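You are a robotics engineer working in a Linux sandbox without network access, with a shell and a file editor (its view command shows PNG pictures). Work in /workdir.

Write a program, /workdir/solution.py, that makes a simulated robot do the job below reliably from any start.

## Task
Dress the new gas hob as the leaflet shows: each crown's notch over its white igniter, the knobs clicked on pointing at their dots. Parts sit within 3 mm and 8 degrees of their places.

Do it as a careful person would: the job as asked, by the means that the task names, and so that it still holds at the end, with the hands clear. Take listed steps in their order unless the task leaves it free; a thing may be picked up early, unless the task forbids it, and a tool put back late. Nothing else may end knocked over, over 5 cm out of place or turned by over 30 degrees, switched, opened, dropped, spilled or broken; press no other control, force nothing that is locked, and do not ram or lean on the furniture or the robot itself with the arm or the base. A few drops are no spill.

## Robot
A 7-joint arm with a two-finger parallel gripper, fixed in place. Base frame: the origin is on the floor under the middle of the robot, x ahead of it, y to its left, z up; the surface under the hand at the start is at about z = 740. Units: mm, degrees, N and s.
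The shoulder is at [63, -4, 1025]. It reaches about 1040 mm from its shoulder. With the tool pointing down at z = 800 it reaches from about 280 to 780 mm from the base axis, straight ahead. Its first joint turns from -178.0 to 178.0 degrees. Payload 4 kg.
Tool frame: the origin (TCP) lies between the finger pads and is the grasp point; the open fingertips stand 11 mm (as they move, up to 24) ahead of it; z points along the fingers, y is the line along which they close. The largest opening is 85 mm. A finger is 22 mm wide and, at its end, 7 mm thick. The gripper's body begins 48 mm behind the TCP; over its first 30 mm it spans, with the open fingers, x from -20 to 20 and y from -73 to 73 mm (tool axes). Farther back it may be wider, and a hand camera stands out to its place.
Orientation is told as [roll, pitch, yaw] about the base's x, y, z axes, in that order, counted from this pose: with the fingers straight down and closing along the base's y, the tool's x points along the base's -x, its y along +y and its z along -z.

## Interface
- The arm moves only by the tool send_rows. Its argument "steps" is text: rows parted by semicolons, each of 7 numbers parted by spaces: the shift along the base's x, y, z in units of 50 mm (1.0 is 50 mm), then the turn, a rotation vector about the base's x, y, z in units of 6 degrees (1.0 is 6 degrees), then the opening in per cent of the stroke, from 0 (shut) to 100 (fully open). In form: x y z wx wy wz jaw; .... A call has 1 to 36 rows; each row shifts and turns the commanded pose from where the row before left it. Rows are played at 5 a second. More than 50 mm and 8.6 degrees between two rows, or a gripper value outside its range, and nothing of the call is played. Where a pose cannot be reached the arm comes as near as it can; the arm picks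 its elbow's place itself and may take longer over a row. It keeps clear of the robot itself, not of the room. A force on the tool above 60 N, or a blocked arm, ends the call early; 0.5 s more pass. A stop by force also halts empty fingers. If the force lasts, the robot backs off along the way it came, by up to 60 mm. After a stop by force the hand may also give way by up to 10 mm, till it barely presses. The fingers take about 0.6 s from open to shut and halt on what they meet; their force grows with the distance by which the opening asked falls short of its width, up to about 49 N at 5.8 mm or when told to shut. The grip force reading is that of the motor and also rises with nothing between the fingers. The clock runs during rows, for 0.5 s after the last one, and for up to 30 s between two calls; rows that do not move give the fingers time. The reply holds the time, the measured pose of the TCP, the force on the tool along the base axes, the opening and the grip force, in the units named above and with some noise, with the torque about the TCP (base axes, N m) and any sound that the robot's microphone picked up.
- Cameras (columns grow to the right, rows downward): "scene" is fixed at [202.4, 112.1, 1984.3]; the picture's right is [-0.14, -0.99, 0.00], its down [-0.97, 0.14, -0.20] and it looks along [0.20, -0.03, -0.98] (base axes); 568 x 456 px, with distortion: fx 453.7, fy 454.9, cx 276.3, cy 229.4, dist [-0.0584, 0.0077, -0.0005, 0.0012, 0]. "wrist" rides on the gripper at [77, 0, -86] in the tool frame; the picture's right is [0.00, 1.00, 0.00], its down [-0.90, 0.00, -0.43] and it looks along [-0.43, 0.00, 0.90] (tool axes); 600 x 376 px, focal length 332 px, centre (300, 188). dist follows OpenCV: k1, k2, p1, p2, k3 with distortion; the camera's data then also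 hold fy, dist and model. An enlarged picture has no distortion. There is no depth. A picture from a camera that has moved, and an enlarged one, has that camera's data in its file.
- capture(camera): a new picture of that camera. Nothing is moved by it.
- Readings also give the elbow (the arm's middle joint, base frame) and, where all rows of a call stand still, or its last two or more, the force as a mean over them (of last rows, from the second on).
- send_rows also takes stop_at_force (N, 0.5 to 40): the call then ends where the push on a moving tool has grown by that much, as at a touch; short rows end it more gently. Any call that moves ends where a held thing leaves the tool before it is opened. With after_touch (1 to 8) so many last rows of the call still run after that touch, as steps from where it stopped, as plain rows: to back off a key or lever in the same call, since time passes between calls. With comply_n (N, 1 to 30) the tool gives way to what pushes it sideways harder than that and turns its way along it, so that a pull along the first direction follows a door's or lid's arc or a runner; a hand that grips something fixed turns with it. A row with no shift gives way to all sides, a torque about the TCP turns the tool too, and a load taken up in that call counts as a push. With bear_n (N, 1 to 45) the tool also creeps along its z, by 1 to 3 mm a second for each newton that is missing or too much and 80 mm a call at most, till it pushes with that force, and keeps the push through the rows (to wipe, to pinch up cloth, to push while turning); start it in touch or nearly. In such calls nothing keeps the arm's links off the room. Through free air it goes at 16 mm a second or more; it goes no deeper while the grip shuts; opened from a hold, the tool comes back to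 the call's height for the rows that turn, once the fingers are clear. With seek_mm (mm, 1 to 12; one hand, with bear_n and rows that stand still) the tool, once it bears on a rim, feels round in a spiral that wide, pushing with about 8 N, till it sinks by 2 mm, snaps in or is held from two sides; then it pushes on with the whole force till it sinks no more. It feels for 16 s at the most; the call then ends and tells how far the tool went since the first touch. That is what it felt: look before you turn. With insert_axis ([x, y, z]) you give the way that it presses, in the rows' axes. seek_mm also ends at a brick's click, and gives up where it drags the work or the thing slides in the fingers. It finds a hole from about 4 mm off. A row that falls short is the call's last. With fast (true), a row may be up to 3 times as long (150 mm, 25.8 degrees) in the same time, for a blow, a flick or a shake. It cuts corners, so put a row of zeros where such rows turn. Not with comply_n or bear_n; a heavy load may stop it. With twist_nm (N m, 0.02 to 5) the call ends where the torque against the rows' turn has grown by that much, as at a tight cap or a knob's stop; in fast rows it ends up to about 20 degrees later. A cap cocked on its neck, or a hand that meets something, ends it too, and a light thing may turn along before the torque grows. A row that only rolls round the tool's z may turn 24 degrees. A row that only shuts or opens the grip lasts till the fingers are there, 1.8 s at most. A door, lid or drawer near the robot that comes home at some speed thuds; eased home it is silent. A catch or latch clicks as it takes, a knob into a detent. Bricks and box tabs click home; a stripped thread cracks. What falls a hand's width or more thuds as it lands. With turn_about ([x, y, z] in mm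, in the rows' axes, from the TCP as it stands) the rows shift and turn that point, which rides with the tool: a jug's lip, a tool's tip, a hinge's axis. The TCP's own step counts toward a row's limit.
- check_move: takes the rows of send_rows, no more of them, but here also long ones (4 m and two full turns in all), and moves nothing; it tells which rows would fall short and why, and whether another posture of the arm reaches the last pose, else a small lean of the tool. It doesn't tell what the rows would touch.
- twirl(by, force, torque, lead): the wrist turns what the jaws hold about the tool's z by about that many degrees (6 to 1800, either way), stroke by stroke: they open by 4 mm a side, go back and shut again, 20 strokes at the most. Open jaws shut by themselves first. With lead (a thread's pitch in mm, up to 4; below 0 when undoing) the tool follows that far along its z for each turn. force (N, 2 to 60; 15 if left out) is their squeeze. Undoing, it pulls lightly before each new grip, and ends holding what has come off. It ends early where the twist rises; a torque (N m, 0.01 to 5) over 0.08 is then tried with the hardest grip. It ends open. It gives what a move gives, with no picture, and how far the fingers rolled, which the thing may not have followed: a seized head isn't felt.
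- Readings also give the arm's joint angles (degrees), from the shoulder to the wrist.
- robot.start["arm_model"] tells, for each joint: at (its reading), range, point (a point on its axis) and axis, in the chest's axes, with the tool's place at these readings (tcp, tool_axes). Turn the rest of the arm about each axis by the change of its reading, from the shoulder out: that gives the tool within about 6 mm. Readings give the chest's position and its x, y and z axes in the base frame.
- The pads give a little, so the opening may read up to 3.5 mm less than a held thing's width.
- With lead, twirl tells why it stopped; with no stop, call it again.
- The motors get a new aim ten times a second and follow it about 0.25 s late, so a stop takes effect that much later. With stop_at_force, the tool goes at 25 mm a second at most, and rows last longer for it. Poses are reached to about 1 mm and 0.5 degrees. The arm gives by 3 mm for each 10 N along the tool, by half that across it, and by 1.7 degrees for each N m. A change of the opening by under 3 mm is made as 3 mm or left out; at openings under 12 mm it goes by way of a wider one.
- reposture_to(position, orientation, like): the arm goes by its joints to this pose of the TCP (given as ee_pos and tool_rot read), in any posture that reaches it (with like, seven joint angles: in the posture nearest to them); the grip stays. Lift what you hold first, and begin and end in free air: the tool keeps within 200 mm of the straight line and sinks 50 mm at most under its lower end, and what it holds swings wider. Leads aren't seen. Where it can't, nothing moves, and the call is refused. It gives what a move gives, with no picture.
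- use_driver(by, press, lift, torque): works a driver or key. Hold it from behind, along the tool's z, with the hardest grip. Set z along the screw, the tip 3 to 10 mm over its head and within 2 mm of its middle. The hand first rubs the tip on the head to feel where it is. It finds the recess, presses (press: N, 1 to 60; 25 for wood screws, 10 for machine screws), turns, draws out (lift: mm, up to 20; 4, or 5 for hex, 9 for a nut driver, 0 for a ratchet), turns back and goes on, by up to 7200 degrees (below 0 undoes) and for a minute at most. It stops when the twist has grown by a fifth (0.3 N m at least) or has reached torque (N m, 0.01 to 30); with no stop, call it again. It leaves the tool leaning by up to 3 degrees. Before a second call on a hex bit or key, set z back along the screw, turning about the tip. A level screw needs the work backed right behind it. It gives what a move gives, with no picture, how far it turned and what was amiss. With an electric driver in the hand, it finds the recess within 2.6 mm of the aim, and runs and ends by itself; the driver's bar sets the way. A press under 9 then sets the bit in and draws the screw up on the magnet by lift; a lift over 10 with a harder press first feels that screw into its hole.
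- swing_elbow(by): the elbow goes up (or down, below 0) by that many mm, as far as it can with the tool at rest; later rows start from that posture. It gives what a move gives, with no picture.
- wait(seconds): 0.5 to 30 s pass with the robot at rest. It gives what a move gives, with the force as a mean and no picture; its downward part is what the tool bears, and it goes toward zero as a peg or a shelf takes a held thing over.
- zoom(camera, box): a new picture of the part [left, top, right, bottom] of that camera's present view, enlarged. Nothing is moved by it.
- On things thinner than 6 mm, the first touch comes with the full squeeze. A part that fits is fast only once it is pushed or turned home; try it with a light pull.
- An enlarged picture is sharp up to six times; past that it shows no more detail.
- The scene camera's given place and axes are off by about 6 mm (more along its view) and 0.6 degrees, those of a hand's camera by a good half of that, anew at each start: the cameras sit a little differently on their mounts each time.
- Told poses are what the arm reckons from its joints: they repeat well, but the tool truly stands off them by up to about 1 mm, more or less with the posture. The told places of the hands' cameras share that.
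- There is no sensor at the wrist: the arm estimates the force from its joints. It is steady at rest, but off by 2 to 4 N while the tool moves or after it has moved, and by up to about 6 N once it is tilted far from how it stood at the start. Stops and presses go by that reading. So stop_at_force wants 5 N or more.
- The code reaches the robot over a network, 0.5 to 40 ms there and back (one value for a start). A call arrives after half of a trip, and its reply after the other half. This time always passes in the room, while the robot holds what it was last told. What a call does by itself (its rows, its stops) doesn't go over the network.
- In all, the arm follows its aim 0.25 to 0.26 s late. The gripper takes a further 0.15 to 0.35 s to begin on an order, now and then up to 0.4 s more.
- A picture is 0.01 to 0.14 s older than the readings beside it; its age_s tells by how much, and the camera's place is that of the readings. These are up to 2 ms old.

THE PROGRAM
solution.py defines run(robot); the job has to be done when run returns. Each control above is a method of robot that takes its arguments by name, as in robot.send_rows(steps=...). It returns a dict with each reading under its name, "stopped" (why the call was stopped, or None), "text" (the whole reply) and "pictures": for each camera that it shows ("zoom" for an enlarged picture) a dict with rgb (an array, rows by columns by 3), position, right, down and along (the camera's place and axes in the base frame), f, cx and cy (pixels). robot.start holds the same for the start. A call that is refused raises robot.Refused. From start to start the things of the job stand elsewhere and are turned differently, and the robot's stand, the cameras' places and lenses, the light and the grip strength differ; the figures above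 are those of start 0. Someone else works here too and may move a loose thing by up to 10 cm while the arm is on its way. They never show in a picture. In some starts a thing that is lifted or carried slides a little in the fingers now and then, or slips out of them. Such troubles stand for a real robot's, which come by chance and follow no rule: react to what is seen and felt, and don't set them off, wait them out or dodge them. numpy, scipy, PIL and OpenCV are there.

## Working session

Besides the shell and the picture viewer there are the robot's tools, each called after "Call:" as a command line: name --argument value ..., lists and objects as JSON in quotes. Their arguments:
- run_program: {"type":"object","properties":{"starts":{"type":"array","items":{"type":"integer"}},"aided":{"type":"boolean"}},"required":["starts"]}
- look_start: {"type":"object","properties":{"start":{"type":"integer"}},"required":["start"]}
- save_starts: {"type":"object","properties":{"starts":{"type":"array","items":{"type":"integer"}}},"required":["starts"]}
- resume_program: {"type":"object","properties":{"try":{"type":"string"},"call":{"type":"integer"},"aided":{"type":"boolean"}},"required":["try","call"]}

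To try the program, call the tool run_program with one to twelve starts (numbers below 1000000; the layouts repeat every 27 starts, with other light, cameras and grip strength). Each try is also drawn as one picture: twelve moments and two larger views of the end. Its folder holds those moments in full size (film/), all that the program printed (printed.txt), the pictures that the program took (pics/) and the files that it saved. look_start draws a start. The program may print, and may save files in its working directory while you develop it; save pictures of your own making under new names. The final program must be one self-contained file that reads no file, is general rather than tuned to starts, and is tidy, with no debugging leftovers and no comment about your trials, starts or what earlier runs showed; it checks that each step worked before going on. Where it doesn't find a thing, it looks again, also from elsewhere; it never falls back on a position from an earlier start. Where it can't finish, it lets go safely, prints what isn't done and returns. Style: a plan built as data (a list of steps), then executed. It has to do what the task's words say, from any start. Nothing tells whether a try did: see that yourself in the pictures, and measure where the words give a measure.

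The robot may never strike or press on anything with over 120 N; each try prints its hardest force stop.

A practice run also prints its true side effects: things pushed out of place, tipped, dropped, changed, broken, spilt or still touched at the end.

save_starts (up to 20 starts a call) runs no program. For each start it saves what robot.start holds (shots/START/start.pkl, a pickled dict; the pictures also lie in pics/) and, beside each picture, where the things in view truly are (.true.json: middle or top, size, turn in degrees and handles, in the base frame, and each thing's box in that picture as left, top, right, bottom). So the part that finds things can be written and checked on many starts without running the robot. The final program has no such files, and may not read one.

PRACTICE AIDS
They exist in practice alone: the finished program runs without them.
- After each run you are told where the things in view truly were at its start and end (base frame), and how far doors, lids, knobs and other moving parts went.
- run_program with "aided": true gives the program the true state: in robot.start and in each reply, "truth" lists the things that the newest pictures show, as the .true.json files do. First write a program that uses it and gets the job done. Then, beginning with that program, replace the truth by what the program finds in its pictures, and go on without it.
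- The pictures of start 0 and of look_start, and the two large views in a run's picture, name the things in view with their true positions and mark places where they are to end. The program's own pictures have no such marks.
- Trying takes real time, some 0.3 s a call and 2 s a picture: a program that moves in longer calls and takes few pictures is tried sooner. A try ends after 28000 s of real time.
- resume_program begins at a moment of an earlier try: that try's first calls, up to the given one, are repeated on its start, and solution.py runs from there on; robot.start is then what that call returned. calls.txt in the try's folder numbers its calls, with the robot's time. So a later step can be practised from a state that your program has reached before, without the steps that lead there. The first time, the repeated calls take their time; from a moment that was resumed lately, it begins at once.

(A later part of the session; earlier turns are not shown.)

View /workdir/dev/a.png

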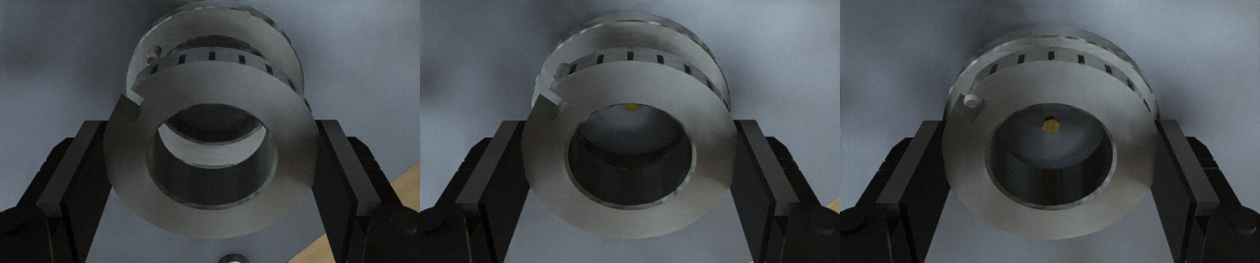

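Call:
run_program --starts '[1,2,3,4,5,6]' --aided true

```text
start 1: the program ran to its end; ended at 617 s after 459 calls; force stops 0; side effects: none; picture: runs/015_start1/film.png
truly, at the start (base frame, mm): large burner crown middle [568.0, 142.0, 749.0], turned 44.0 degrees; small burner crown middle [679.0, 142.0, 749.0], turned -57.0 degrees; medium burner crown middle [505.0, 67.0, 749.0], turned -55.0 degrees; large burner cap middle [628.0, -99.0, 747.0], turned -97.0 degrees; small burner cap middle [545.0, -5.0, 747.0], turned -102.0 degrees; medium burner cap middle [698.0, -31.0, 747.0], turned -48.0 degrees; brass knob bezel middle [486.0, 549.0, 744.0], turned -44.0 degrees; brass knob bezel middle [520.0, 439.0, 744.0], turned -48.0 degrees; brass knob bezel middle [584.0, 403.0, 744.0], turned -29.0 degrees; pan support middle [19.0, 667.0, 763.0], turned -47.0 degrees; pan support middle [156.0, 804.0, 763.0], turned -45.0 degrees; pan support middle [387.0, 728.0, 763.0], turned 91.0 degrees; hob knob middle [669.0, 323.0, 752.0], turned 153.0 degrees; hob knob middle [779.0, 247.0, 752.0], turned -89.0 degrees; hob knob middle [755.0, 173.0, 752.0], turned -144.0 degrees; gas hob middle [326.0, 368.0, 772.0], turned -45.0 degrees
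truly, at the end (base frame, mm): large burner crown middle [232.0, 527.0, 794.0], turned -45.0 degrees; small burner crown middle [359.0, 401.0, 794.0], turned -45.0 degrees; medium burner crown middle [484.0, 275.0, 794.0], turned -45.0 degrees; large burner cap middle [233.0, 527.0, 805.0], turned -22.0 degrees; small burner cap middle [358.0, 401.0, 805.0], turned -57.0 degrees; medium burner cap middle [484.0, 275.0, 805.0], turned -3.0 degrees; brass knob bezel middle [315.0, 237.0, 788.0], turned -74.0 degrees; brass knob bezel middle [195.0, 357.0, 788.0], turned -19.0 degrees; brass knob bezel middle [255.0, 297.0, 788.0], turned 0.0 degrees; pan support middle [232.0, 527.0, 807.0], turned -135.0 degrees; pan support middle [484.0, 275.0, 807.0], turned -45.0 degrees; pan support middle [358.0, 401.0, 807.0], turned 45.0 degrees; hob knob middle [315.0, 237.0, 805.0], turned -44.0 degrees; hob knob middle [255.0, 297.0, 805.0], turned -45.0 degrees; hob knob middle [194.0, 357.0, 805.0], turned -45.0 degrees; gas hob middle [326.0, 368.0, 772.0], turned -45.0 degrees
the bezel doesn't go into its seat; trying again
the pan support slipped out of the fingers; trying again
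The hob is dressed.

start 2: the program ran to its end; ended at 511 s after 398 calls; force stops 0; side effects: none; picture: runs/015_start2/film.png
truly, at the start (base frame, mm): large burner crown middle [420.0, -434.0, 749.0], turned 179.0 degrees; small burner crown middle [502.0, -451.0, 749.0], turned -169.0 degrees; medium burner crown middle [419.0, -350.0, 749.0], turned 99.0 degrees; large burner cap middle [379.0, -584.0, 747.0], turned 18.0 degrees; small burner cap middle [580.0, -571.0, 747.0], turned -51.0 degrees; medium burner cap middle [660.0, -563.0, 747.0], turned -85.0 degrees; brass knob bezel middle [664.0, 63.0, 744.0], turned 155.0 degrees; brass knob bezel middle [667.0, -164.0, 744.0], turned -74.0 degrees; brass knob bezel middle [634.0, -41.0, 744.0], turned 80.0 degrees; pan support middle [416.0, 517.0, 763.0], turned 1.0 degrees; pan support middle [703.0, 435.0, 763.0], turned -36.0 degrees; pan support middle [700.0, 200.0, 763.0], turned 6.0 degrees; hob knob middle [578.0, -347.0, 752.0], turned -136.0 degrees; hob knob middle [518.0, -367.0, 752.0], turned -2.0 degrees; hob knob middle [657.0, -415.0, 752.0], turned -49.0 degrees; gas hob middle [440.0, -20.0, 772.0], turned -90.0 degrees
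truly, at the end (base frame, mm): large burner crown middle [487.0, 158.0, 794.0], turned -90.0 degrees; small burner crown middle [486.0, -20.0, 794.0], turned -90.0 degrees; medium burner crown middle [486.0, -198.0, 794.0], turned -90.0 degrees; large burner cap middle [487.0, 159.0, 805.0], turned 108.0 degrees; small burner cap middle [486.0, -20.0, 805.0], turned -22.0 degrees; medium burner cap middle [487.0, -198.0, 805.0], turned -55.0 degrees; brass knob bezel middle [340.0, -105.0, 788.0], turned 80.0 degrees; brass knob bezel middle [341.0, -20.0, 788.0], turned -14.0 degrees; brass knob bezel middle [340.0, 65.0, 788.0], turned 95.0 degrees; pan support middle [487.0, -199.0, 807.0], turned -90.0 degrees; pan support middle [487.0, -20.0, 807.0], turned -90.0 degrees; pan support middle [487.0, 158.0, 807.0], turned 0.0 degrees; hob knob middle [340.0, 65.0, 805.0], turned -89.0 degrees; hob knob middle [340.0, -20.0, 805.0], turned -90.0 degrees; hob knob middle [340.0, -105.0, 805.0], turned -92.0 degrees; gas hob middle [441.0, -20.0, 772.0], turned -90.0 degrees
The hob is dressed.

start 3: the program ran to its end; ended at 572 s after 445 calls; force stops 0; side effects: none; picture: runs/015_start3/film.png
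truly, at the start (base frame, mm): large burner crown middle [362.0, -351.0, 749.0], turned -94.0 degrees; small burner crown middle [492.0, -376.0, 749.0], turned -41.0 degrees; medium burner crown middle [284.0, -476.0, 749.0], turned -2.0 degrees; large burner cap middle [530.0, -508.0, 747.0], turned -16.0 degrees; small burner cap middle [351.0, -601.0, 747.0], turned -134.0 degrees; medium burner cap middle [404.0, -508.0, 747.0], turned 43.0 degrees; brass knob bezel middle [671.0, 6.0, 744.0], turned -82.0 degrees; brass knob bezel middle [664.0, -63.0, 744.0], turned -81.0 degrees; brass knob bezel middle [668.0, -429.0, 744.0], turned 161.0 degrees; pan support middle [375.0, 427.0, 763.0], turned -163.0 degrees; pan support middle [658.0, 435.0, 763.0], turned -138.0 degrees; pan support middle [692.0, 207.0, 763.0], turned 85.0 degrees; hob knob middle [676.0, -173.0, 752.0], turned -83.0 degrees; hob knob middle [693.0, -309.0, 752.0], turned -67.0 degrees; hob knob middle [670.0, -525.0, 752.0], turned -19.0 degrees; gas hob middle [441.0, -20.0, 772.0], turned -90.0 degrees
truly, at the end (base frame, mm): large burner crown middle [487.0, 158.0, 794.0], turned -90.0 degrees; small burner crown middle [486.0, -20.0, 794.0], turned -90.0 degrees; medium burner crown middle [487.0, -199.0, 794.0], turned -90.0 degrees; large burner cap middle [487.0, 158.0, 805.0], turned 75.0 degrees; small burner cap middle [486.0, -20.0, 805.0], turned -74.0 degrees; medium burner cap middle [487.0, -199.0, 805.0], turned 73.0 degrees; brass knob bezel middle [341.0, 65.0, 788.0], turned -112.0 degrees; brass knob bezel middle [341.0, -20.0, 788.0], turned -82.0 degrees; brass knob bezel middle [341.0, -105.0, 788.0], turned 146.0 degrees; pan support middle [487.0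, -198.0, 807.0], turned 180.0 degrees; pan support middle [487.0, 158.0, 807.0], turned 180.0 degrees; pan support middle [487.0, -20.0, 807.0], turned 90.0 degrees; hob knob middle [340.0, 65.0, 805.0], turned -90.0 degrees; hob knob middle [340.0, -20.0, 805.0], turned -88.0 degrees; hob knob middle [340.0, -105.0, 805.0], turned -91.0 degrees; gas hob middle [441.0, -20.0, 772.0], turned -90.0 degrees
the fingers didn't close on the bezel; trying again
The hob is dressed.

start 4: the program ran to its end; ended at 511 s after 382 calls; force stops 0; side effects: none; picture: runs/015_start4/film.png
truly, at the start (base frame, mm): large burner crown middle [117.0, -505.0, 749.0], turned 129.0 degrees; small burner crown middle [149.0, -596.0, 749.0], turned 95.0 degrees; medium burner crown middle [-4.0, -427.0, 749.0], turned 109.0 degrees; large burner cap middle [16.0, -542.0, 747.0], turned 139.0 degrees; small burner cap middle [-70.0, -494.0, 747.0], turned -15.0 degrees; medium burner cap middle [52.0, -674.0, 747.0], turned 47.0 degrees; brass knob bezel middle [493.0, -510.0, 744.0], turned -140.0 degrees; brass knob bezel middle [523.0, -411.0, 744.0], turned -34.0 degrees; brass knob bezel middle [427.0, -467.0, 744.0], turned -34.0 degrees; pan support middle [630.0, 104.0, 763.0], turned 36.0 degrees; pan support middle [865.0, -64.0, 763.0], turned -30.0 degrees; pan support middle [756.0, -368.0, 763.0], turned 151.0 degrees; hob knob middle [354.0, -570.0, 752.0], turned -174.0 degrees; hob knob middle [313.0, -623.0, 752.0], turned 66.0 degrees; hob knob middle [192.0, -692.0, 752.0], turned 34.0 degrees; gas hob middle [368.0, -255.0, 772.0], turned -135.0 degrees
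truly, at the end (base frame, mm): large burner crown middle [527.0, -162.0, 794.0], turned -135.0 degrees; small burner crown middle [401.0, -288.0, 794.0], turned -135.0 degrees; medium burner crown middle [275.0, -414.0, 794.0], turned -134.0 degrees; large burner cap middle [527.0, -161.0, 805.0], turned -146.0 degrees; small burner cap middle [400.0, -288.0, 805.0], turned 31.0 degrees; medium burner cap middle [274.0, -414.0, 805.0], turned 62.0 degrees; brass knob bezel middle [237.0, -244.0, 788.0], turned -21.0 degrees; brass knob bezel middle [357.0, -124.0, 788.0], turned -20.0 degrees; brass knob bezel middle [298.0, -184.0, 788.0], turned -20.0 degrees; pan support middle [526.0, -162.0, 807.0], turned -45.0 degrees; pan support middle [274.0, -413.0, 807.0], turned -45.0 degrees; pan support middle [401.0, -287.0, 807.0], turned 135.0 degrees; hob knob middle [357.0, -124.0, 805.0], turned -134.0 degrees; hob knob middle [297.0, -184.0, 805.0], turned -134.0 degrees; hob knob middle [237.0, -244.0, 805.0], turned -134.0 degrees; gas hob middle [368.0, -255.0, 772.0], turned -135.0 degrees
The hob is dressed.

start 5: the program ran to its end; ended at 607 s after 433 calls; force stops 0; side effects: none; picture: runs/015_start5/film.png
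truly, at the start (base frame, mm): large burner crown middle [443.0, -366.0, 749.0], turned -42.0 degrees; small burner crown middle [567.0, -374.0, 749.0], turned 85.0 degrees; medium burner crown middle [343.0, -324.0, 749.0], turned 75.0 degrees; large burner cap middle [330.0, -484.0, 747.0], turned -20.0 degrees; small burner cap middle [658.0, -491.0, 747.0], turned -3.0 degrees; medium burner cap middle [455.0, -468.0, 747.0], turned 142.0 degrees; brass knob bezel middle [688.0, 50.0, 744.0], turned -4.0 degrees; brass knob bezel middle [709.0, -49.0, 744.0], turned -104.0 degrees; brass knob bezel middle [638.0, -220.0, 744.0], turned -180.0 degrees; pan support middle [393.0, 473.0, 763.0], turned -38.0 degrees; pan support middle [672.0, 461.0, 763.0], turned -146.0 degrees; pan support middle [735.0, 209.0, 763.0], turned -90.0 degrees; hob knob middle [654.0, -139.0, 752.0], turned -92.0 degrees; hob knob middle [638.0, -293.0, 752.0], turned 71.0 degrees; hob knob middle [774.0, -491.0, 752.0], turned 21.0 degrees; gas hob middle [441.0, 30.0, 772.0], turned -90.0 degrees
truly, at the end (base frame, mm): large burner crown middle [486.0, 208.0, 794.0], turned -90.0 degrees; small burner crown middle [487.0, 30.0, 794.0], turned -90.0 degrees; medium burner crown middle [487.0, -148.0, 794.0], turned -90.0 degrees; large burner cap middle [487.0, 209.0, 805.0], turned 69.0 degrees; small burner cap middle [486.0, 29.0, 805.0], turned 27.0 degrees; medium burner cap middle [487.0, -149.0, 805.0], turned 172.0 degrees; brass knob bezel middle [341.0, 115.0, 788.0], turned 17.0 degrees; brass knob bezel middle [341.0, -55.0, 788.0], turned 31.0 degrees; brass knob bezel middle [340.0, 30.0, 788.0], turned -150.0 degrees; pan support middle [487.0, 208.0,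 807.0], turned -90.0 degrees; pan support middle [487.0, 30.0, 807.0], turned 180.0 degrees; pan support middle [487.0, -149.0, 807.0], turned -90.0 degrees; hob knob middle [340.0, 115.0, 805.0], turned -90.0 degrees; hob knob middle [340.0, 30.0, 805.0], turned -90.0 degrees; hob knob middle [340.0, -55.0, 805.0], turned -91.0 degrees; gas hob middle [441.0, 30.0, 772.0], turned -90.0 degrees
the small cap is no longer where it was; trying again
The hob is dressed.

start 6: the program ran to its end; ended at 547 s after 394 calls; force stops 0; side effects: none; picture: runs/015_start6/film.png
truly, at the start (base frame, mm): large burner crown middle [417.0, -435.0, 749.0], turned 141.0 degrees; small burner crown middle [511.0, -380.0, 749.0], turned 53.0 degrees; medium burner crown middle [295.0, -433.0, 749.0], turned 81.0 degrees; large burner cap middle [444.0, -539.0, 747.0], turned -115.0 degrees; small burner cap middle [717.0, -553.0, 747.0], turned -166.0 degrees; medium burner cap middle [617.0, -488.0, 747.0], turned -145.0 degrees; brass knob bezel middle [667.0, 29.0, 744.0], turned -40.0 degrees; brass knob bezel middle [669.0, -93.0, 744.0], turned -3.0 degrees; brass knob bezel middle [634.0, 171.0, 744.0], turned 42.0 degrees; pan support middle [384.0, 370.0, 763.0], turned 93.0 degrees; pan support middle [578.0, 444.0, 763.0], turned 2.0 degrees; pan support middle [821.0, 212.0, 763.0], turned 169.0 degrees; hob knob middle [691.0, -259.0, 752.0], turned -176.0 degrees; hob knob middle [641.0, -367.0, 752.0], turned -157.0 degrees; gas hob middle [440.0, -20.0, 772.0], turned -90.0 degrees; gas hob leaflet middle [848.0, -125.0, 873.0], turned -83.0 degrees
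truly, at the end (base frame, mm): large burner cap middle [486.0, 158.0, 805.0], turned -30.0 degrees; small burner cap middle [486.0, -20.0, 805.0], turned 164.0 degrees; medium burner cap middle [487.0, -198.0, 805.0], turned -146.0 degrees; brass knob bezel middle [341.0, -105.0, 788.0], turned -115.0 degrees; brass knob bezel middle [340.0, -20.0, 788.0], turned 4.0 degrees; brass knob bezel middle [340.0, 65.0, 788.0], turned 42.0 degrees; pan support middle [384.0, 370.0, 763.0], turned 93.0 degrees; pan support middle [578.0, 444.0, 763.0], turned 2.0 degrees; pan support middle [821.0, 212.0, 763.0], turned 169.0 degrees; hob knob middle [340.0, -20.0, 805.0], turned -90.0 degrees; hob knob middle [340.0, 65.0, 805.0], turned -92.0 degrees; hob knob middle [799.0, -427.0, 752.0], turned 141.0 degrees; gas hob leaflet middle [848.0, -125.0, 873.0], turned -83.0 degrees
the medium cap slipped out of the fingers; trying again
the bezel slipped out of the fingers; trying again
Stopped: the knob isn't in place after 7 attempts. Not done: click a knob onto the right spindle, pointing at its dot ...
```

```bash
cd /workdir; python dev/rep.py 015 | cut -c1-200
```

```text
== 015_start1
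   # lowered 0.37 5.47 0.36 0.0 [-0.4, -2.1, 1.2]  @call 175
   # lowered 2.03 5.86 0.8 0.0 [-1.0, -3.0, 9.4]  @call 185
   # lowered 0.44 5.55 0.09 0.0 [-0.3, -0.1, 0.8]  @call 194
   # lowered 2.7 6.31 1.53 0.0 [0.6, -3.1, 6.5]  @call 204
   # TROUBLE the bezel doesn't go into its seat @call 205
    378 ] stopped in row 6: the held thing left the tool; the commanded pose is now the measured one {'stopped in row 6': 'the held thing left the tool; the commanded pose is now the measured one'}
   # TROUBLE the pan support slipped out of the fingers @call 378
   placed 15 lowered 19 slides 3 tilts 0 0 0 0 0 0 0 0 0 0 0 8 0 0 0 16 16 calls 459
== 015_start2
   placed 15 lowered 15 slides 0 tilts 0 0 0 0 16 24 0 0 0 0 0 8 0 8 0 calls 398
== 015_start3
   # TROUBLE the fingers didn't close on the bezel @call 198
   placed 15 lowered 15 slides 0 tilts 0 0 0 0 0 0 0 0 0 8 0 0 24P 8 0 8 0 calls 445
== 015_start4
   # PLACED large cap 1.1 -1.34 0.09 0.0 0.88 
   placed 15 lowered 15 slides 0 tilts 0 0 0 0 0 0 0 0 0 0 0 0 0 16 16 calls 382
== 015_start5
   # pick sight [217.8, -354.67, 739.76] 0.0 0.32 @call 116
   # TROUBLE the small cap is no longer where it was @call 116
   placed 15 lowered 15 slides 3 tilts 0 0 0 0 16 0 0 0 0 0 0 32P 16P 0 0 8 0 calls 433
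== 015_start6
   # PLACED small cap 0.56 2.36 0.92 0.0 0.72 
    145 ] stopped in row 5: the held thing left the tool; the commanded pose is now the measured one {'stopped in row 5': 'the held thing left the tool; the commanded pose is now the measured one'}
   # TROUBLE the medium cap slipped out of the fingers @call 145
    202 ] stopped in row 8: the held thing left the tool; the commanded pose is now the measured one {'heard': 'thud', 'stopped in row 8': 'the held thing left the tool; the commanded pose is now th
   # TROUBLE the bezel slipped out of the fingers @call 202
   placed 11 lowered 11 slides 0 tilts 0 0 0 0 32 8 8 0 0 0 0 0 0 32P 32P 32P 32P 32P 32P 32P calls 394
```

```bash
cd /workdir; sed -n '/^163 /,/^215 /p' runs/015_start1/trace.txt | grep -v -E "capture|hob_in" | cut -c1-125 | head -48; echo; grep -B8 -A22 "TROUBLE" runs/015_start5/trace.txt | grep -E "#|zoom|capt" | cut -c1-125;  echo; grep -E "choose knob" runs/015_start6/trace.txt | tail -5; tail -16 runs/015_start6/trace.txt | cut -c1-140; grep -B36 "PLACED small cap" runs/015_start6/trace.txt | grep -E "#|zoom" | cut -c1-125
```

```text
163 257.9 send 5  [584.2, 402.7, 786.6] [-0.1, -0.2, -150.0] F [-1.2, 1.1, 0.5] w 59.2 q [36, 63, -4, 51, 4, 67, -9]  
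164 259.8 send 6 {'stop_at_force': 8} [584.2, 403.6, 763.3] [0.3, 0.2, -149.9] F [0.5, -0.7, -0.9] w 59.2 q [36, 64, -4, 52, 
165 261.5 send 1  [584.6, 403.1, 762.9] [0.3, 0.1, -150.0] F [1.1, -0.6, -1.4] w 44.4 q [36, 64, -4, 52, 4, 64, -9]  {'mean f
   # gripped 44.4 [[-0.25, 0.24, 0.46], [0.21, 0.24, 0.0]]
166 263.2 send 6  [584.3, 403.6, 802.8] [0.3, 0.1, -150.0] F [-0.2, -1.1, 0.1] w 44.4 q [36, 61, -4, 50, 4, 68, -9]  
167 269.0 send 26  [194.6, 357.1, 835.7] [-0.1, 0.0, -105.1] F [-1.1, -1.4, 1.1] w 44.4 q [57, 29, -17, 115, 13, 38, -7]  
169 zoom 79
   #    hold [[-0.49, -0.93, 5.91], [-0.55, 0.17, -0.06]] 0.76
   #    miss 1.17 34.5 0.89 0.0
170 270.9 send 6  [194.7, 357.8, 813.0] [0.7, 0.6, -104.6] F [-0.3, -1.1, 1.2] w 44.4 q [59, 31, -15, 117, 15, 32, -9]  
172 zoom 81
   #    hold [[0.19, 0.23, 0.28], [0.47, -0.62, -0.08]] 0.8
   #    miss 0.59 12.17 0.96 0.0
173 272.8 send 7 {'stop_at_force': 12} [194.8, 358.4, 806.1] [0.1, 0.3, -105.0] F [-0.4, -2.1, 1.2] w 44.4 q [58, 32, -15, 11
175 zoom 83
   #    hold [[-0.0, 0.01, -0.05], [0.07, 0.1, -0.04]] 0.85
   # lowered 0.37 5.47 0.36 0.0 [-0.4, -2.1, 1.2] 
176 274.3 send 4  [194.2, 358.1, 820.8] [0.1, 0.4, -105.0] F [-1.0, 0.0, -0.2] w 44.4 q [58, 30, -16, 117, 14, 34, -8]  
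178 zoom 85
   #    hold [[-0.12, 0.02, 0.1], [-0.08, -0.09, -0.01]] 0.79
   #    miss 0.37 20.0 0.35 0.0
179 275.8 send 4  [194.9, 357.8, 812.9] [0.2, -0.1, -104.5] F [0.5, -1.1, -0.7] w 44.4 q [58, 32, -15, 116, 15, 34, -8]  
181 zoom 87
   #    hold [[0.11, 0.01, -0.04], [0.09, -0.0, -0.01]] 0.81
   #    miss 0.59 12.36 0.2 0.0
182 277.6 send 7 {'stop_at_force': 12} [194.9, 358.9, 806.2] [0.2, -0.1, -104.5] F [2.0, -1.1, 1.0] w 44.4 q [58, 33, -15, 11
183 294.5 send 3 {'bear_n': 12, 'seek_mm': 3, 'insert_axis': [0, 0, -1]} [192.4, 358.7, 806.5] [0.6, 0.4, -105.0] F [-1.0, -3
185 zoom 89
   #    hold [[0.05, -0.02, 0.1], [0.07, -0.03, -0.01]] 0.82
   # lowered 2.03 5.86 0.8 0.0 [-1.0, -3.0, 9.4] 
186 295.9 send 4  [193.3, 358.3, 818.9] [1.1, 0.4, -104.5] F [-0.8, -0.3, -0.9] w 44.4 q [60, 31, -15, 117, 15, 34, -10]  
188 zoom 91
   #    hold [[-0.07, 0.01, 0.03], [0.05, 0.2, -0.05]] 0.79
   #    miss 0.93 17.96 1.03 0.0
189 297.4 send 4  [194.6, 358.3, 812.5] [0.3, 0.3, -104.5] F [-2.2, -2.2, -0.6] w 44.4 q [58, 32, -15, 117, 15, 33, -8]  
191 zoom 93
   #    hold [[0.05, 0.02, -0.01], [0.04, -0.23, -0.09]] 0.81
   #    miss 0.14 12.03 0.56 0.0
192 299.1 send 7 {'stop_at_force': 12} [194.5, 358.8, 806.2] [0.0, -0.1, -104.8] F [-0.3, -0.1, 0.8] w 44.4 q [58, 33, -15, 1
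194 zoom 95
   #    hold [[-0.01, 0.0, -0.04], [-0.06, 0.0, -0.03]] 0.85
   # lowered 0.44 5.55 0.09 0.0 [-0.3, -0.1, 0.8] 
195 300.6 send 4  [194.3, 358.2, 820.9] [0.0, -0.1, -104.8] F [0.4, -1.5, 0.4] w 44.4 q [58, 31, -16, 116, 14, 35, -8]  
197 zoom 97
   #    hold [[-0.01, -0.03, 0.06], [-0.05, 0.04, -0.03]] 0.79
   #    miss 0.24 20.49 0.06 0.0
198 302.1 send 4  [194.1, 358.0, 812.6] [0.0, -0.1, -104.8] F [-0.9, -2.4, -0.3] w 44.4 q [58, 32, -15, 116, 15, 34, -8]  
200 zoom 99

   # choose small cap [219.61, -352.15, 739.82] 0.0 120.0 0 True 14.89
113 capture 51
   # choose small cap [219.61, -352.15, 739.82] 0.0 120.0 0 True 14.89
115 capture 52
116 zoom 53
   # pick sight [217.8, -354.67, 739.76] 0.0 0.32
   # TROUBLE the small cap is no longer where it was
119 capture 54
122 capture 55
124 capture 56
127 capture 57
129 capture 58
   # choose small cap [658.43, -489.78, 739.82] 0.0 150.0 16 True 23.85
131 capture 59
   # choose small cap [658.97, -490.01, 739.82] 0.0 150.0 16 True 23.85
133 capture 60
134 zoom 61
   # pick sight [658.99, -490.54, 739.51] 0.0 0.86

   # choose knob [799.51, -427.73, 740.29] 144.0 10 32 False 117.03
   # choose knob [799.66, -428.86, 740.39] 141.96 10 32 False 116.81
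   # choose knob [799.44, -428.99, 740.29] 142.0 10 32 False 116.78
   # choose knob [799.8, -429.16, 740.63] 142.01 10 32 False 116.84
   # choose knob [799.85, -428.66, 740.29] 144.0 10 32 False 117.04
383 capture 156
   # choose knob [799.85, -428.66, 740.29] 144.0 10 32 False 117.04
384 533.2 send 6  [795.9, -426.5, 840.1] [-0.3, 31.6, 153.7] F [0.4, 2.0, -1.5] w 49.2 q [-29, 67, 8, 40, -14, 43, 12]  
385 capture 157
386 zoom 158
   #    mark 1.1
   # pick sight [799.5, -428.68, 740.38] 142.73 0.86
387 534.7 send 5  [795.0, -426.1, 806.4] [0.1, 32.1, 153.1] F [1.1, 3.2, -2.3] w 49.2 q [-28, 68, 8, 42, -14, 38, 11]  
388 536.8 send 8 {'stop_at_force': 8} [794.7, -427.3, 774.5] [0.1, 32.2, 152.6] F [0.2, 2.4, -1.4] w 49.2 q [-28, 71, 8, 43, -14, 35, 11]  
389 537.9 send 1  [795.2, -427.6, 775.0] [0.1, 31.8, 152.5] F [0.6, 2.6, -2.0] w 35.2 q [-28, 71, 8, 42, -14, 36, 11]  {'mean force': [0.27,
   # gripped 35.2 [[0.06, 1.1, -0.3], [-0.02, -0.22, 0.28]]
390 539.6 send 6  [795.2, -427.5, 814.2] [0.1, 31.7, 152.6] F [0.6, 2.5, -2.5] w 35.2 q [-28, 68, 8, 41, -14, 40, 10]  
391 541.4 send 4  [794.9, -426.2, 795.3] [0.1, 32.1, 152.1] F [0.6, 3.4, -3.7] w 35.2 q [-28, 69, 8, 43, -14, 36, 10]  
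392 543.5 send 9 {'stop_at_force': 8} [795.1, -425.6, 774.7] [0.1, 32.2, 152.1] F [-0.2, 3.3, -1.2] w 35.2 q [-28, 71, 8, 43, -14, 35, 10] s
393 544.6 send 1  [795.1, -425.6, 774.6] [0.1, 32.1, 152.1] F [0.0, 3.3, -1.5] w 49.2 q [-28, 71, 8, 43, -14, 35, 10]  {'mean force': [-0.04
394 546.5 send 7  [794.5, -425.8, 839.4] [0.1, 32.2, 152.1] F [-0.5, 2.6, -1.7] w 49.2 q [-28, 66, 9, 42, -13, 41, 9]  
115 zoom 53
   # pick sight [716.87, -553.37, 740.13] 0.0 0.98
   # gripped 45.2 [[0.07, 0.55, -0.52], [-0.05, -0.09, 0.3]]
122 zoom 55
   #    hold [[-0.32, 0.13, 0.3], [0.02, 0.28, -0.09]] 0.99
   #    hob_in [-0.07, 0.27, 0.12, 0.02] 0.62 523
   #    miss 0.87 26.86 0.34 0.0
125 zoom 57
   #    hold [[-0.03, -0.02, 0.02], [-0.02, 0.24, -0.06]] 0.96
   #    hob_in [-0.05, 0.33, 0.03, 0.03] 0.66 449
   #    miss 0.77 11.55 0.29 0.0
128 zoom 59
   #    hold [[-0.03, 0.02, -0.04], [0.06, 0.18, -0.07]] 0.96
   #    hob_in [-0.06, -0.01, 0.11, 0.02] 0.66 458
   #    miss 0.31 11.43 0.46 0.0
131 zoom 61
   #    hold [[0.01, -0.0, 0.02], [-0.1, 0.13, -0.07]] 0.96
   #    hob_in [-0.14, 0.15, -0.06, 0.05] 0.71 374
   # lowered 0.6 -0.18 0.15 0.0 [-0.6, 1.8, -0.5] 
135 zoom 63
   #    hob_in [-0.19, 0.24, -0.02, 0.04] 0.59 666
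   # PLACED small cap 0.56 2.36 0.92 0.0 0.72 
```

```bash
cd /workdir && ls && wc -l src/*.py && cat mk.sh && cat src/a_head.py src/b_vision.py src/c_things.py
```

```text
dev
mk.sh
pics
runs
shots
solution.py
src
start0
   74 src/a_head.py
  173 src/b_vision.py
  211 src/c_things.py
  220 src/d_find.py
  191 src/e_arm.py
  110 src/f_grip.py
  370 src/g_job.py
 1349 total
cd /workdir; cat src/*.py dev/hook.py > solution.py; python -c "import solution"
"""Dresses the gas hob in the leaflet's order: crowns, caps, bezels, knobs, pan supports.

Lengths are in mm, angles in degrees, forces in N. Poses are 4 x 4 matrices.
"""
import itertools
import math
from dataclasses import dataclass
from functools import cached_property, lru_cache

import cv2
import numpy as np
from scipy.spatial.transform import Rotation

EDGE_CONTRAST = 0.07


# ---------------------------------------------------------------- poses

def frame(position=(0, 0, 0), rotation=np.eye(3)):
    pose = np.eye(4)
    pose[:3, :3], pose[:3, 3] = rotation, position
    return pose


def turn(x=0.0, y=0.0, z=0.0):
    """The pose that turns by this rotation vector."""
    return frame(rotation=Rotation.from_rotvec([x, y, z], degrees=True).as_matrix())


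def shift(x=0.0, y=0.0, z=0.0):
    return frame((x, y, z))


def nudge(six):
    return shift(*six[:3]) @ turn(*six[3:6])


def inverse(pose):
    return frame(-pose[:3, :3].T @ pose[:3, 3], pose[:3, :3].T)


def apply(pose, points):
    return np.asarray(points, float) @ pose[:3, :3].T + pose[:3, 3]


def wrap(angle, period=360.0):
    return (angle + period / 2) % period - period / 2


def heading(pose):
    return math.degrees(math.atan2(pose[1, 0] - pose[0, 1], pose[0, 0] + pose[1, 1]))


def lean(pose):
    return math.degrees(math.acos(np.clip(pose[2, 2], -1, 1)))


def corners(low, high):
    return np.array([[x, y, z] for x in (low[0], high[0]) for y in (low[1], high[1])
                     for z in (low[2], high[2])], float)


def tip_reach(width):
    """How far the fingertips stand ahead of the TCP at this opening."""
    return 23.6 + 0.078 * width - 0.00264 * width ** 2


def finger_boxes(width):
    """Corners, in the tool frame, of boxes that enclose the fingers and their links."""
    tip, half = tip_reach(width), width / 2
    boxes = [corners((-12.5, half - 1.5, tip - 42), (12.5, half + 9, tip + 1.5)),
             corners((-9, half, tip - 42), (9, half + 17, tip - 4)),
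             corners((-21, half - 2, tip - 75), (21, half + 34, tip - 42))]
    return boxes + [box * [1, -1, 1] for box in boxes]


# ---------------------------------------------------------------- pictures and edge fitting

def camera_pose(raw):
    axes = np.array([raw["right"], raw["down"], raw["along"]], float).T
    return frame(raw["position"], Rotation.from_matrix(axes).as_matrix())


class Picture:
    """A wrist picture with its camera: pose (camera to base), focal length and centre."""

    def __init__(self, raw, tool, width, mount, bias):
        self.rgb = np.asarray(raw["rgb"])[..., :3].astype(np.float32)
        self.f, self.centre = float(raw["f"]), np.array([raw["cx"], raw["cy"]], float) - 0.5
        self.told = bias @ camera_pose(raw)
        self.pose, self.tool = self.told @ mount, tool
        self.log = np.log(cv2.GaussianBlur(self.rgb, (0, 0), 0.7) + 20.0)
        self.free = np.ones(self.rgb.shape[:2], np.uint8)
        for box in finger_boxes(width):
            self.hide(apply(tool, box))

    def project(self, points, pose=None):
        pose = self.pose if pose is None else pose
        c = (points - pose[:3, 3]) @ pose[:3, :3]
        return self.centre + self.f * c[..., :2] / np.maximum(c[..., 2:], 5.0)

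    def hide(self, points):
        """Leaves the outline of these base-frame points out of every fit."""
        outline = cv2.convexHull(np.clip(self.project(points), -2e4, 2e4).astype(np.int32))
        cv2.fillConvexPoly(self.free, outline, 0)

    def shows(self, pixels):
        return sample(self.free, pixels, cv2.INTER_NEAREST) > 0

    def sees(self, kind, pose):
        """The share of a part's top that is in the picture."""
        return float(self.shows(self.project(apply(pose, kind.face))).mean())

    def edges(self, pixels, normals, reach):
        """Offsets and strengths of the colour edges within reach pixels along each normal."""
        span = int(min(reach, 60)) + 3
        steps = np.arange(-span, span + 1, dtype=float)
        line = pixels[:, None] + steps[:, None] * normals[:, None]
        along = normals[:, None, ::-1] * [1, -1]
        values = sum(sample(self.log, line + k * along) for k in (-1.2, 0, 1.2)) / 3
        slope = values[:, 2:] - values[:, :-2]
        grey = slope.mean(2, keepdims=True)
        size = np.sqrt(grey[..., 0] ** 2 + ((slope - grey) ** 2).sum(2))
        seen = self.shows(line)
        before, here, after = size[:, :-2], size[:, 1:-1], size[:, 2:]
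        peak = (here > before) & (here >= after) & seen[:, :-4] & seen[:, 4:]
        shift = 0.5 * (before - after) / np.minimum(before - 2 * here + after, -1e-6)
        strength = np.where(peak, here ** 2 / (here ** 2 + EDGE_CONTRAST ** 2), 0.0)
        return steps[2:-2] + np.clip(shift, -0.5, 0.5), strength


def sample(image, pixels, mode=cv2.INTER_LINEAR):
    grid = np.asarray(pixels, np.float32)
    flat = grid.reshape(-1, 2)
    rows = np.concatenate([flat, np.zeros((-len(flat) % 1000, 2), np.float32)]).reshape(-1, 1000, 2)
    if not len(rows):
        return np.zeros(grid.shape[:-1] + image.shape[2:], image.dtype)
    values = cv2.remap(image, rows[..., 0], rows[..., 1], mode)
    return values.reshape((-1,) + image.shape[2:])[:len(flat)].reshape(grid.shape[:-1] + image.shape[2:])


class Shape:
    """Edge points with their tangents, and the solids that can hide them."""

    def __init__(self, outline_only=False):
        self.points, self.tangents, self.solids = np.zeros((0, 3)), np.zeros((0, 3)), []
        self.probes = np.geomspace(0.3, 60, 22)
        if outline_only:
            self.probes = np.r_[self.probes, -self.probes]

    def add(self, points, tangents):
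        self.points = np.vstack([self.points, points])
        self.tangents = np.vstack([self.tangents, tangents])

    def circle(self, radius, z, at=(0, 0), skip=None):
        count = int(np.clip(radius * 3, 16, 72))
        angle = (np.arange(count) + 0.5) * 2 * np.pi / count
        cos, sin = np.cos(angle), np.sin(angle)
        points = np.c_[at[0] + radius * cos, at[1] + radius * sin, np.full(count, z)]
        keep = np.ones(count, bool) if skip is None else ~skip(points)
        self.add(points[keep], np.c_[-sin, cos, 0 * cos][keep])

    def path(self, stops, spacing=2.0):
        for start, end in zip(np.array(stops[:-1], float), np.array(stops[1:], float)):
            length = np.linalg.norm(end - start)
            count = max(2, round(length / spacing))
            share = (np.arange(count)[:, None] + 1) / (count + 1)
            self.add(start + share * (end - start), np.tile((end - start) / length, (count, 1)))

    def lathe(self, profile, at=(0, 0), edges=None, cut=None):
        """A turned solid from its (radius, z) outline; its first `edges` corners show as edges."""
        for radius, z in profile[:edges]:
            if radius > 0:
                self.circle(radius, z, at, cut)

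        def holds(points):
            radius, z = np.hypot(points[..., 0] - at[0], points[..., 1] - at[1]), points[..., 2]
            inside = np.zeros(z.shape, bool)
            for (r0, z0), (r1, z1) in zip(profile, profile[1:] + profile[:1]):
                if z0 != z1:
                    inside ^= ((z0 > z) != (z1 > z)) & (radius < r0 + (z - z0) * (r1 - r0) / (z1 - z0))
            return inside if cut is None else inside & ~cut(points)
        self.solids.append(holds)

    def block(self, low, high):
        self.solids.append(lambda points: ((points > low) & (points < high)).all(-1))

    def seen_from(self, eye, chosen):
        """Those of the chosen edge points that the shape itself doesn't hide from the eye."""
        points = self.points[chosen]
        way = eye - points
        way /= np.linalg.norm(way, axis=1, keepdims=True)
        rays = points[:, None] + self.probes[:, None] * way[:, None]
        hidden = np.zeros(len(points), bool)
        for holds in self.solids:
            hidden |= holds(rays).any(1)
        return chosen[~hidden]


class Sighting:
    """The edges that one picture offers near a shape, which place(x) sets in the camera's frame."""

    def __init__(self, picture, shape, place, x, slack):
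        def pixels_of(points, values):
            return picture.project(apply(place(values), points), np.eye(4))
        ahead = apply(place(x), shape.points)[:, 2]
        chosen = np.flatnonzero((ahead > 20) & picture.shows(pixels_of(shape.points, x)))
        chosen = shape.seen_from(inverse(place(x))[:3, 3], chosen)
        self.points = shape.points[chosen]
        self.pixels = pixels_of(self.points, x)
        run = pixels_of(self.points + 0.1 * shape.tangents[chosen], x) - self.pixels
        normals = run[:, ::-1] * [1, -1] / np.maximum(np.linalg.norm(run, axis=1, keepdims=True), 1e-9)
        self.slopes = np.stack([((pixels_of(self.points, x + step) - self.pixels) * normals).sum(1) / 1e-3
                                for step in np.eye(len(x)) * 1e-3], 1)
        self.spread = np.maximum(slack * picture.f / ahead[chosen], 0.6)[:, None]
        self.offsets, self.strength = picture.edges(self.pixels, normals, 3 * self.spread.max(initial=1))

    def pull(self, change):
        """For each edge point, where the picture wants it and how surely."""
        miss = (self.offsets - (self.slopes @ change)[:, None]) / self.spread
        weight = self.strength * np.exp(-0.5 * miss ** 2)
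        total = weight.sum(1)
        return (weight * self.offsets).sum(1) / (total + 1e-9), total, weight.max(1)


def fit(views, doubt, slacks, start=None):
    """Fits the values x that lay each (picture, shape, place) onto its picture's edges.

    doubt is each value's likely distance from zero; slacks are the shrinking search widths.
    Returns x, the share of edge points that found an edge, and their number.
    """
    prior = np.diag(1 / np.asarray(doubt, float) ** 2)
    x = np.zeros(len(doubt)) if start is None else np.array(start, float)
    for slack in slacks:
        sightings = [Sighting(*view, x, slack) for view in views]
        change = np.zeros(len(x))
        for _ in range(8):
            matrix, vector = prior.copy(), -prior @ x
            for sighting in sightings:
                aim, total, _ = sighting.pull(change)
                weighed = sighting.slopes.T * (total / (total + 0.25) / (2 * sighting.spread[:, 0]) ** 2)
                matrix += weighed @ sighting.slopes
                vector += weighed @ aim
            change = np.linalg.solve(matrix, vector)
        x = x + change
    found = np.concatenate([sighting.pull(change)[2] for sighting in sightings])
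    return x, float(found.mean()) if len(found) else 0.0, len(found)


# ---------------------------------------------------------------- the hob and its parts
# The hob's frame lies on its plate, x along the burners and y toward the back. A part's frame
# lies under its middle and is parallel to the hob's once the part is in place.

TABLE = 740.0       # about; the true height is measured
PLATE_HALF, PLATE_HEIGHT = (280.0, 145.5), 44.0
BURNERS = {"large": (-178.0, 46.0), "small": (0.0, 46.0), "medium": (178.0, 46.0)}
CROWN_RADII = {"large": 32.0, "small": 22.0, "medium": 27.0}
SPINDLES = {"left": (-85.0, -100.0), "middle": (0.0, -100.0), "right": (85.0, -100.0)}
FOOT = 77.0
LEAFLET = (210.0, 96.0, 265.0)      # half width, half depth and height of the tent card


class Solid:
    """A convex obstacle, given by its face planes."""

    def __init__(self, pose, normals, offsets):
        self.normals = np.asarray(normals, float) @ pose[:3, :3].T
        self.offsets = np.asarray(offsets, float) + self.normals @ pose[:3, 3]

    @classmethod
    def box(cls, pose, low, high):
        return cls(pose, np.vstack([np.eye(3), -np.eye(3)]), np.r_[high, np.negative(low)])

    @classmethod
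    def post(cls, pose, radius, height):
        angle = np.arange(12) * np.pi / 6
        normals = np.vstack([np.c_[np.cos(angle), np.sin(angle), 0 * angle], [0, 0, 1], [0, 0, -1]])
        return cls(pose, normals, [radius] * 12 + [height, 0])

    def clearance(self, points):
        return float((points @ self.normals.T - self.offsets).max(1).min())


def clearance(points, solids):
    return min((solid.clearance(points) for solid in solids), default=math.inf)


def notch_shape(radius):
    shape, rim, root = Shape(), -math.sqrt(radius ** 2 - 16), 6.3 - radius
    shape.path([(4, rim, 19), (4, root, 19), (-4, root, 19), (-4, rim, 19)], 0.7)
    return shape


def crown_shape(radius):
    shape, bore, spigot = notch_shape(radius), radius - 13.6, radius - 9
    shape.lathe([(radius, 9), (radius, 19), (bore + 1, 19), (bore, 18), (bore, 0), (spigot - 1, 0),
                 (spigot, 1), (spigot, 9)], edges=5,
                cut=lambda points: (points[..., 1] < 6.3 - radius) & (abs(points[..., 0]) < 3.98))
    return shape


def cap_shape(radius):
    shape = Shape(outline_only=True)
    shape.lathe([(radius, 6), (radius, 12.6), (radius - 0.5, 13.7), (radius - 2, 14.3), (0, 15), (0, 6)], edges=3)
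    return shape


def bezel_shape():
    shape = Shape()
    shape.lathe([(23, 0), (23, 7.5), (22.5, 8), (10.9, 8), (9.9, 7), (9.9, 0)])
    return shape


def pointer_shape():
    shape = Shape()
    shape.path([(1.6, 2, 24.7), (1.6, 16, 24.7), (-1.6, 16, 24.7), (-1.6, 2, 24.7), (1.6, 2, 24.7)], 1.0)
    return shape


def knob_shape():
    shape = pointer_shape()
    shape.lathe([(18, 0), (18, 23), (16.5, 24.5), (0, 24.5), (0, 0)])
    return shape


def support_bars():
    """Corner pairs of the four frame bars and the four prongs."""
    bars = [apply(turn(z=90 * side), bar) for side in range(4)
            for bar in ([(72, -82, 27), (82, 82, 36.5)], [(22, -3.5, 36.5), (82, 3.5, 46.5)])]
    return [(bar.min(0), bar.max(0)) for bar in bars]


def support_shape():
    side, shape = Shape(), Shape()
    for sign in (1, -1):
        for z in (27.3, 36.2):
            side.path([(81.7, 5 * sign, z), (81.7, 81 * sign, z)], 6)
            side.path([(72.3, 5 * sign, z), (72.3, 71 * sign, z)], 6)
        for z in (36.8, 46.2):
            side.path([(23, 3.3 * sign, z), (71, 3.3 * sign, z)], 5)
    for quarter in range(4):
        pose = turn(z=90 * quarter)
        shape.add(apply(pose, side.points), apply(pose, side.tangents))
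    for low, high in support_bars():
        shape.block(low + 0.35, high - 0.35)
    return shape


def hob_shape():
    shape = Shape()
    for size, (x, y) in BURNERS.items():
        outer, inner = CROWN_RADII[size] + 3, CROWN_RADII[size] - 8.6
        shape.lathe([(outer, 0), (outer, 9.5), (outer - 0.5, 10), (inner + 1, 10), (inner, 9), (inner, 0)], (x, y))
        for dx, dy, _ in corners((-FOOT, -FOOT, 0), (FOOT, FOOT, 0))[::2]:
            shape.lathe([(8.5, 0), (8.5, 5.6), (8.1, 6), (6.25, 6), (5.25, 5), (5.25, 0)], (x + dx, y + dy))
    for x, y in SPINDLES.values():
        shape.lathe([(9.5, 0), (9.5, 5.5), (8, 7), (3, 7), (3, 20), (2, 21), (0, 21), (0, 0)], (x, y))
        shape.circle(2.8, 0.2, (x, y + 30))
    x, y = PLATE_HALF[0] - 1.3, PLATE_HALF[1] - 1.2
    shape.path([(x, y, 0), (-x, y, 0), (-x, -y, 0), (x, -y, 0), (x, y, 0)], 8)
    return shape


def hob_solids(hob):
    solids = [Solid.box(hob, (-PLATE_HALF[0], -PLATE_HALF[1], -PLATE_HEIGHT), (*PLATE_HALF, 0))]
    for size, (x, y) in BURNERS.items():
        solids.append(Solid.post(hob @ shift(x, y), CROWN_RADII[size] + 3, 10))
        solids.append(Solid.post(hob @ shift(x, y - CROWN_RADII[size] + 3.5), 2.5, 19))
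    for x, y in SPINDLES.values():
        solids += [Solid.post(hob @ shift(x, y), 9.5, 7), Solid.post(hob @ shift(x, y), 3, 21)]
    return solids


def leaflet_solid(pose):
    """The leaflet's frame lies at the middle of its front bottom edge, y toward its back."""
    half, depth, height = LEAFLET
    front, back = np.array([[0, -height, depth], [0, height, depth]]) / math.hypot(depth, height)
    return Solid(pose, [front, back, (1, 0, 0), (-1, 0, 0), (0, 0, 1)],
                 [0, 2 * depth * back[1], half, half, height])


@dataclass(eq=False)
class Kind:
    name: str
    family: str
    shape: Shape
    radius: float
    height: float
    hold_above: float       # the fingertips stay above this height of the part
    period: float           # the turn after which it looks the same; 0 if it is round
    pattern: Shape          # the edges of its top, by which it is spotted
    face: np.ndarray        # points of its top that show its colour
    mark: Shape = None      # the edges of its notch or pointer
    count: int = 1

    @property
    def width(self):
        """Its width between the fingers; a pan support is held by a prong."""
        return 7.0 if self.family == "support" else 2 * self.radius

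    def solids(self, pose):
        if self.family == "support":
            return [Solid.box(pose, (*low[:2], 0 if low[2] < 30 else low[2]), high) for low, high in support_bars()]
        return [Solid.post(pose, self.radius, self.height)]

    def outline(self):
        """Points that enclose the part."""
        if self.family == "support":
            edge = [(82, along, z) for along in np.linspace(-82, 82, 12) for z in (27, 46.5)] + [(80, 80, 0)]
            return np.vstack([apply(turn(z=90 * quarter), edge) for quarter in range(4)])
        return np.vstack([ring(self.radius, z, 16) for z in (0, self.height)] + [[0, 0, 0]])

    def lumps(self):
        """Groups of points whose outlines together cover the part in a picture."""
        if self.family == "support":
            return [corners(low - 2, high + 2) for low, high in support_bars()]
        return [np.vstack([ring(self.radius + 1.5, z, 24) for z in (self.hold_above - 2, self.height + 1)])]


def ring(radius, z, count=36):
    angle = np.arange(count) * 2 * np.pi / count
    return np.c_[radius * np.cos(angle), radius * np.sin(angle), np.full(count, z)]


def circles(z, *radii):
    pattern = Shape()
    for radius in radii:
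        pattern.circle(radius, z)
    return pattern


def square_frame():
    pattern = Shape()
    for half in (72, 82):
        pattern.path([(half, half, 35), (-half, half, 35), (-half, -half, 35), (half, -half, 35), (half, half, 35)], 4)
    return pattern


CROWNS = {size: Kind(f"{size} crown", "crown", crown_shape(r), r, 19, 10.5, 360, circles(19, r, r - 13),
                     ring(r - 8, 19), notch_shape(r))
          for size, r in CROWN_RADII.items()}
CAPS = {size: Kind(f"{size} cap", "cap", cap_shape(r + 0.85), r + 1, 15, 6.5, 0, circles(11, r + 1), ring(r - 3, 14))
        for size, r in CROWN_RADII.items()}
BEZEL = Kind("bezel", "bezel", bezel_shape(), 23, 8, 1.5, 0, circles(7, 23, 10.4), ring(17, 8), count=3)
KNOB = Kind("knob", "knob", knob_shape(), 18, 24.5, 9, 360, circles(23, 17.8), ring(13, 24.5),
            pointer_shape(), count=3)
SUPPORT = Kind("pan support", "support", support_shape(), 116, 46.5, 33.5, 90, square_frame(),
               np.vstack([apply(turn(z=90 * side), [(77, y, 36.5) for y in range(-70, 71, 10)]
                                + [(x, 0, 46.5) for x in range(28, 70, 5)]) for side in range(4)]), count=3)
KINDS = [*CROWNS.values(), *CAPS.values(), BEZEL, KNOB, SUPPORT]
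HOB = hob_shape()

# Each family's brightness and warmth, as compared with the table's.
COLOURS = {"crown": lambda light, warmth: light > -0.5 and warmth < -0.1,
           "cap": lambda light, warmth: light < -0.25 and warmth < -0.1,
           "bezel": lambda light, warmth: light + warmth > -0.5,
           "knob": lambda light, warmth: light < 0.1 and warmth < -0.1,
           "support": lambda light, warmth: light < -0.2}
```

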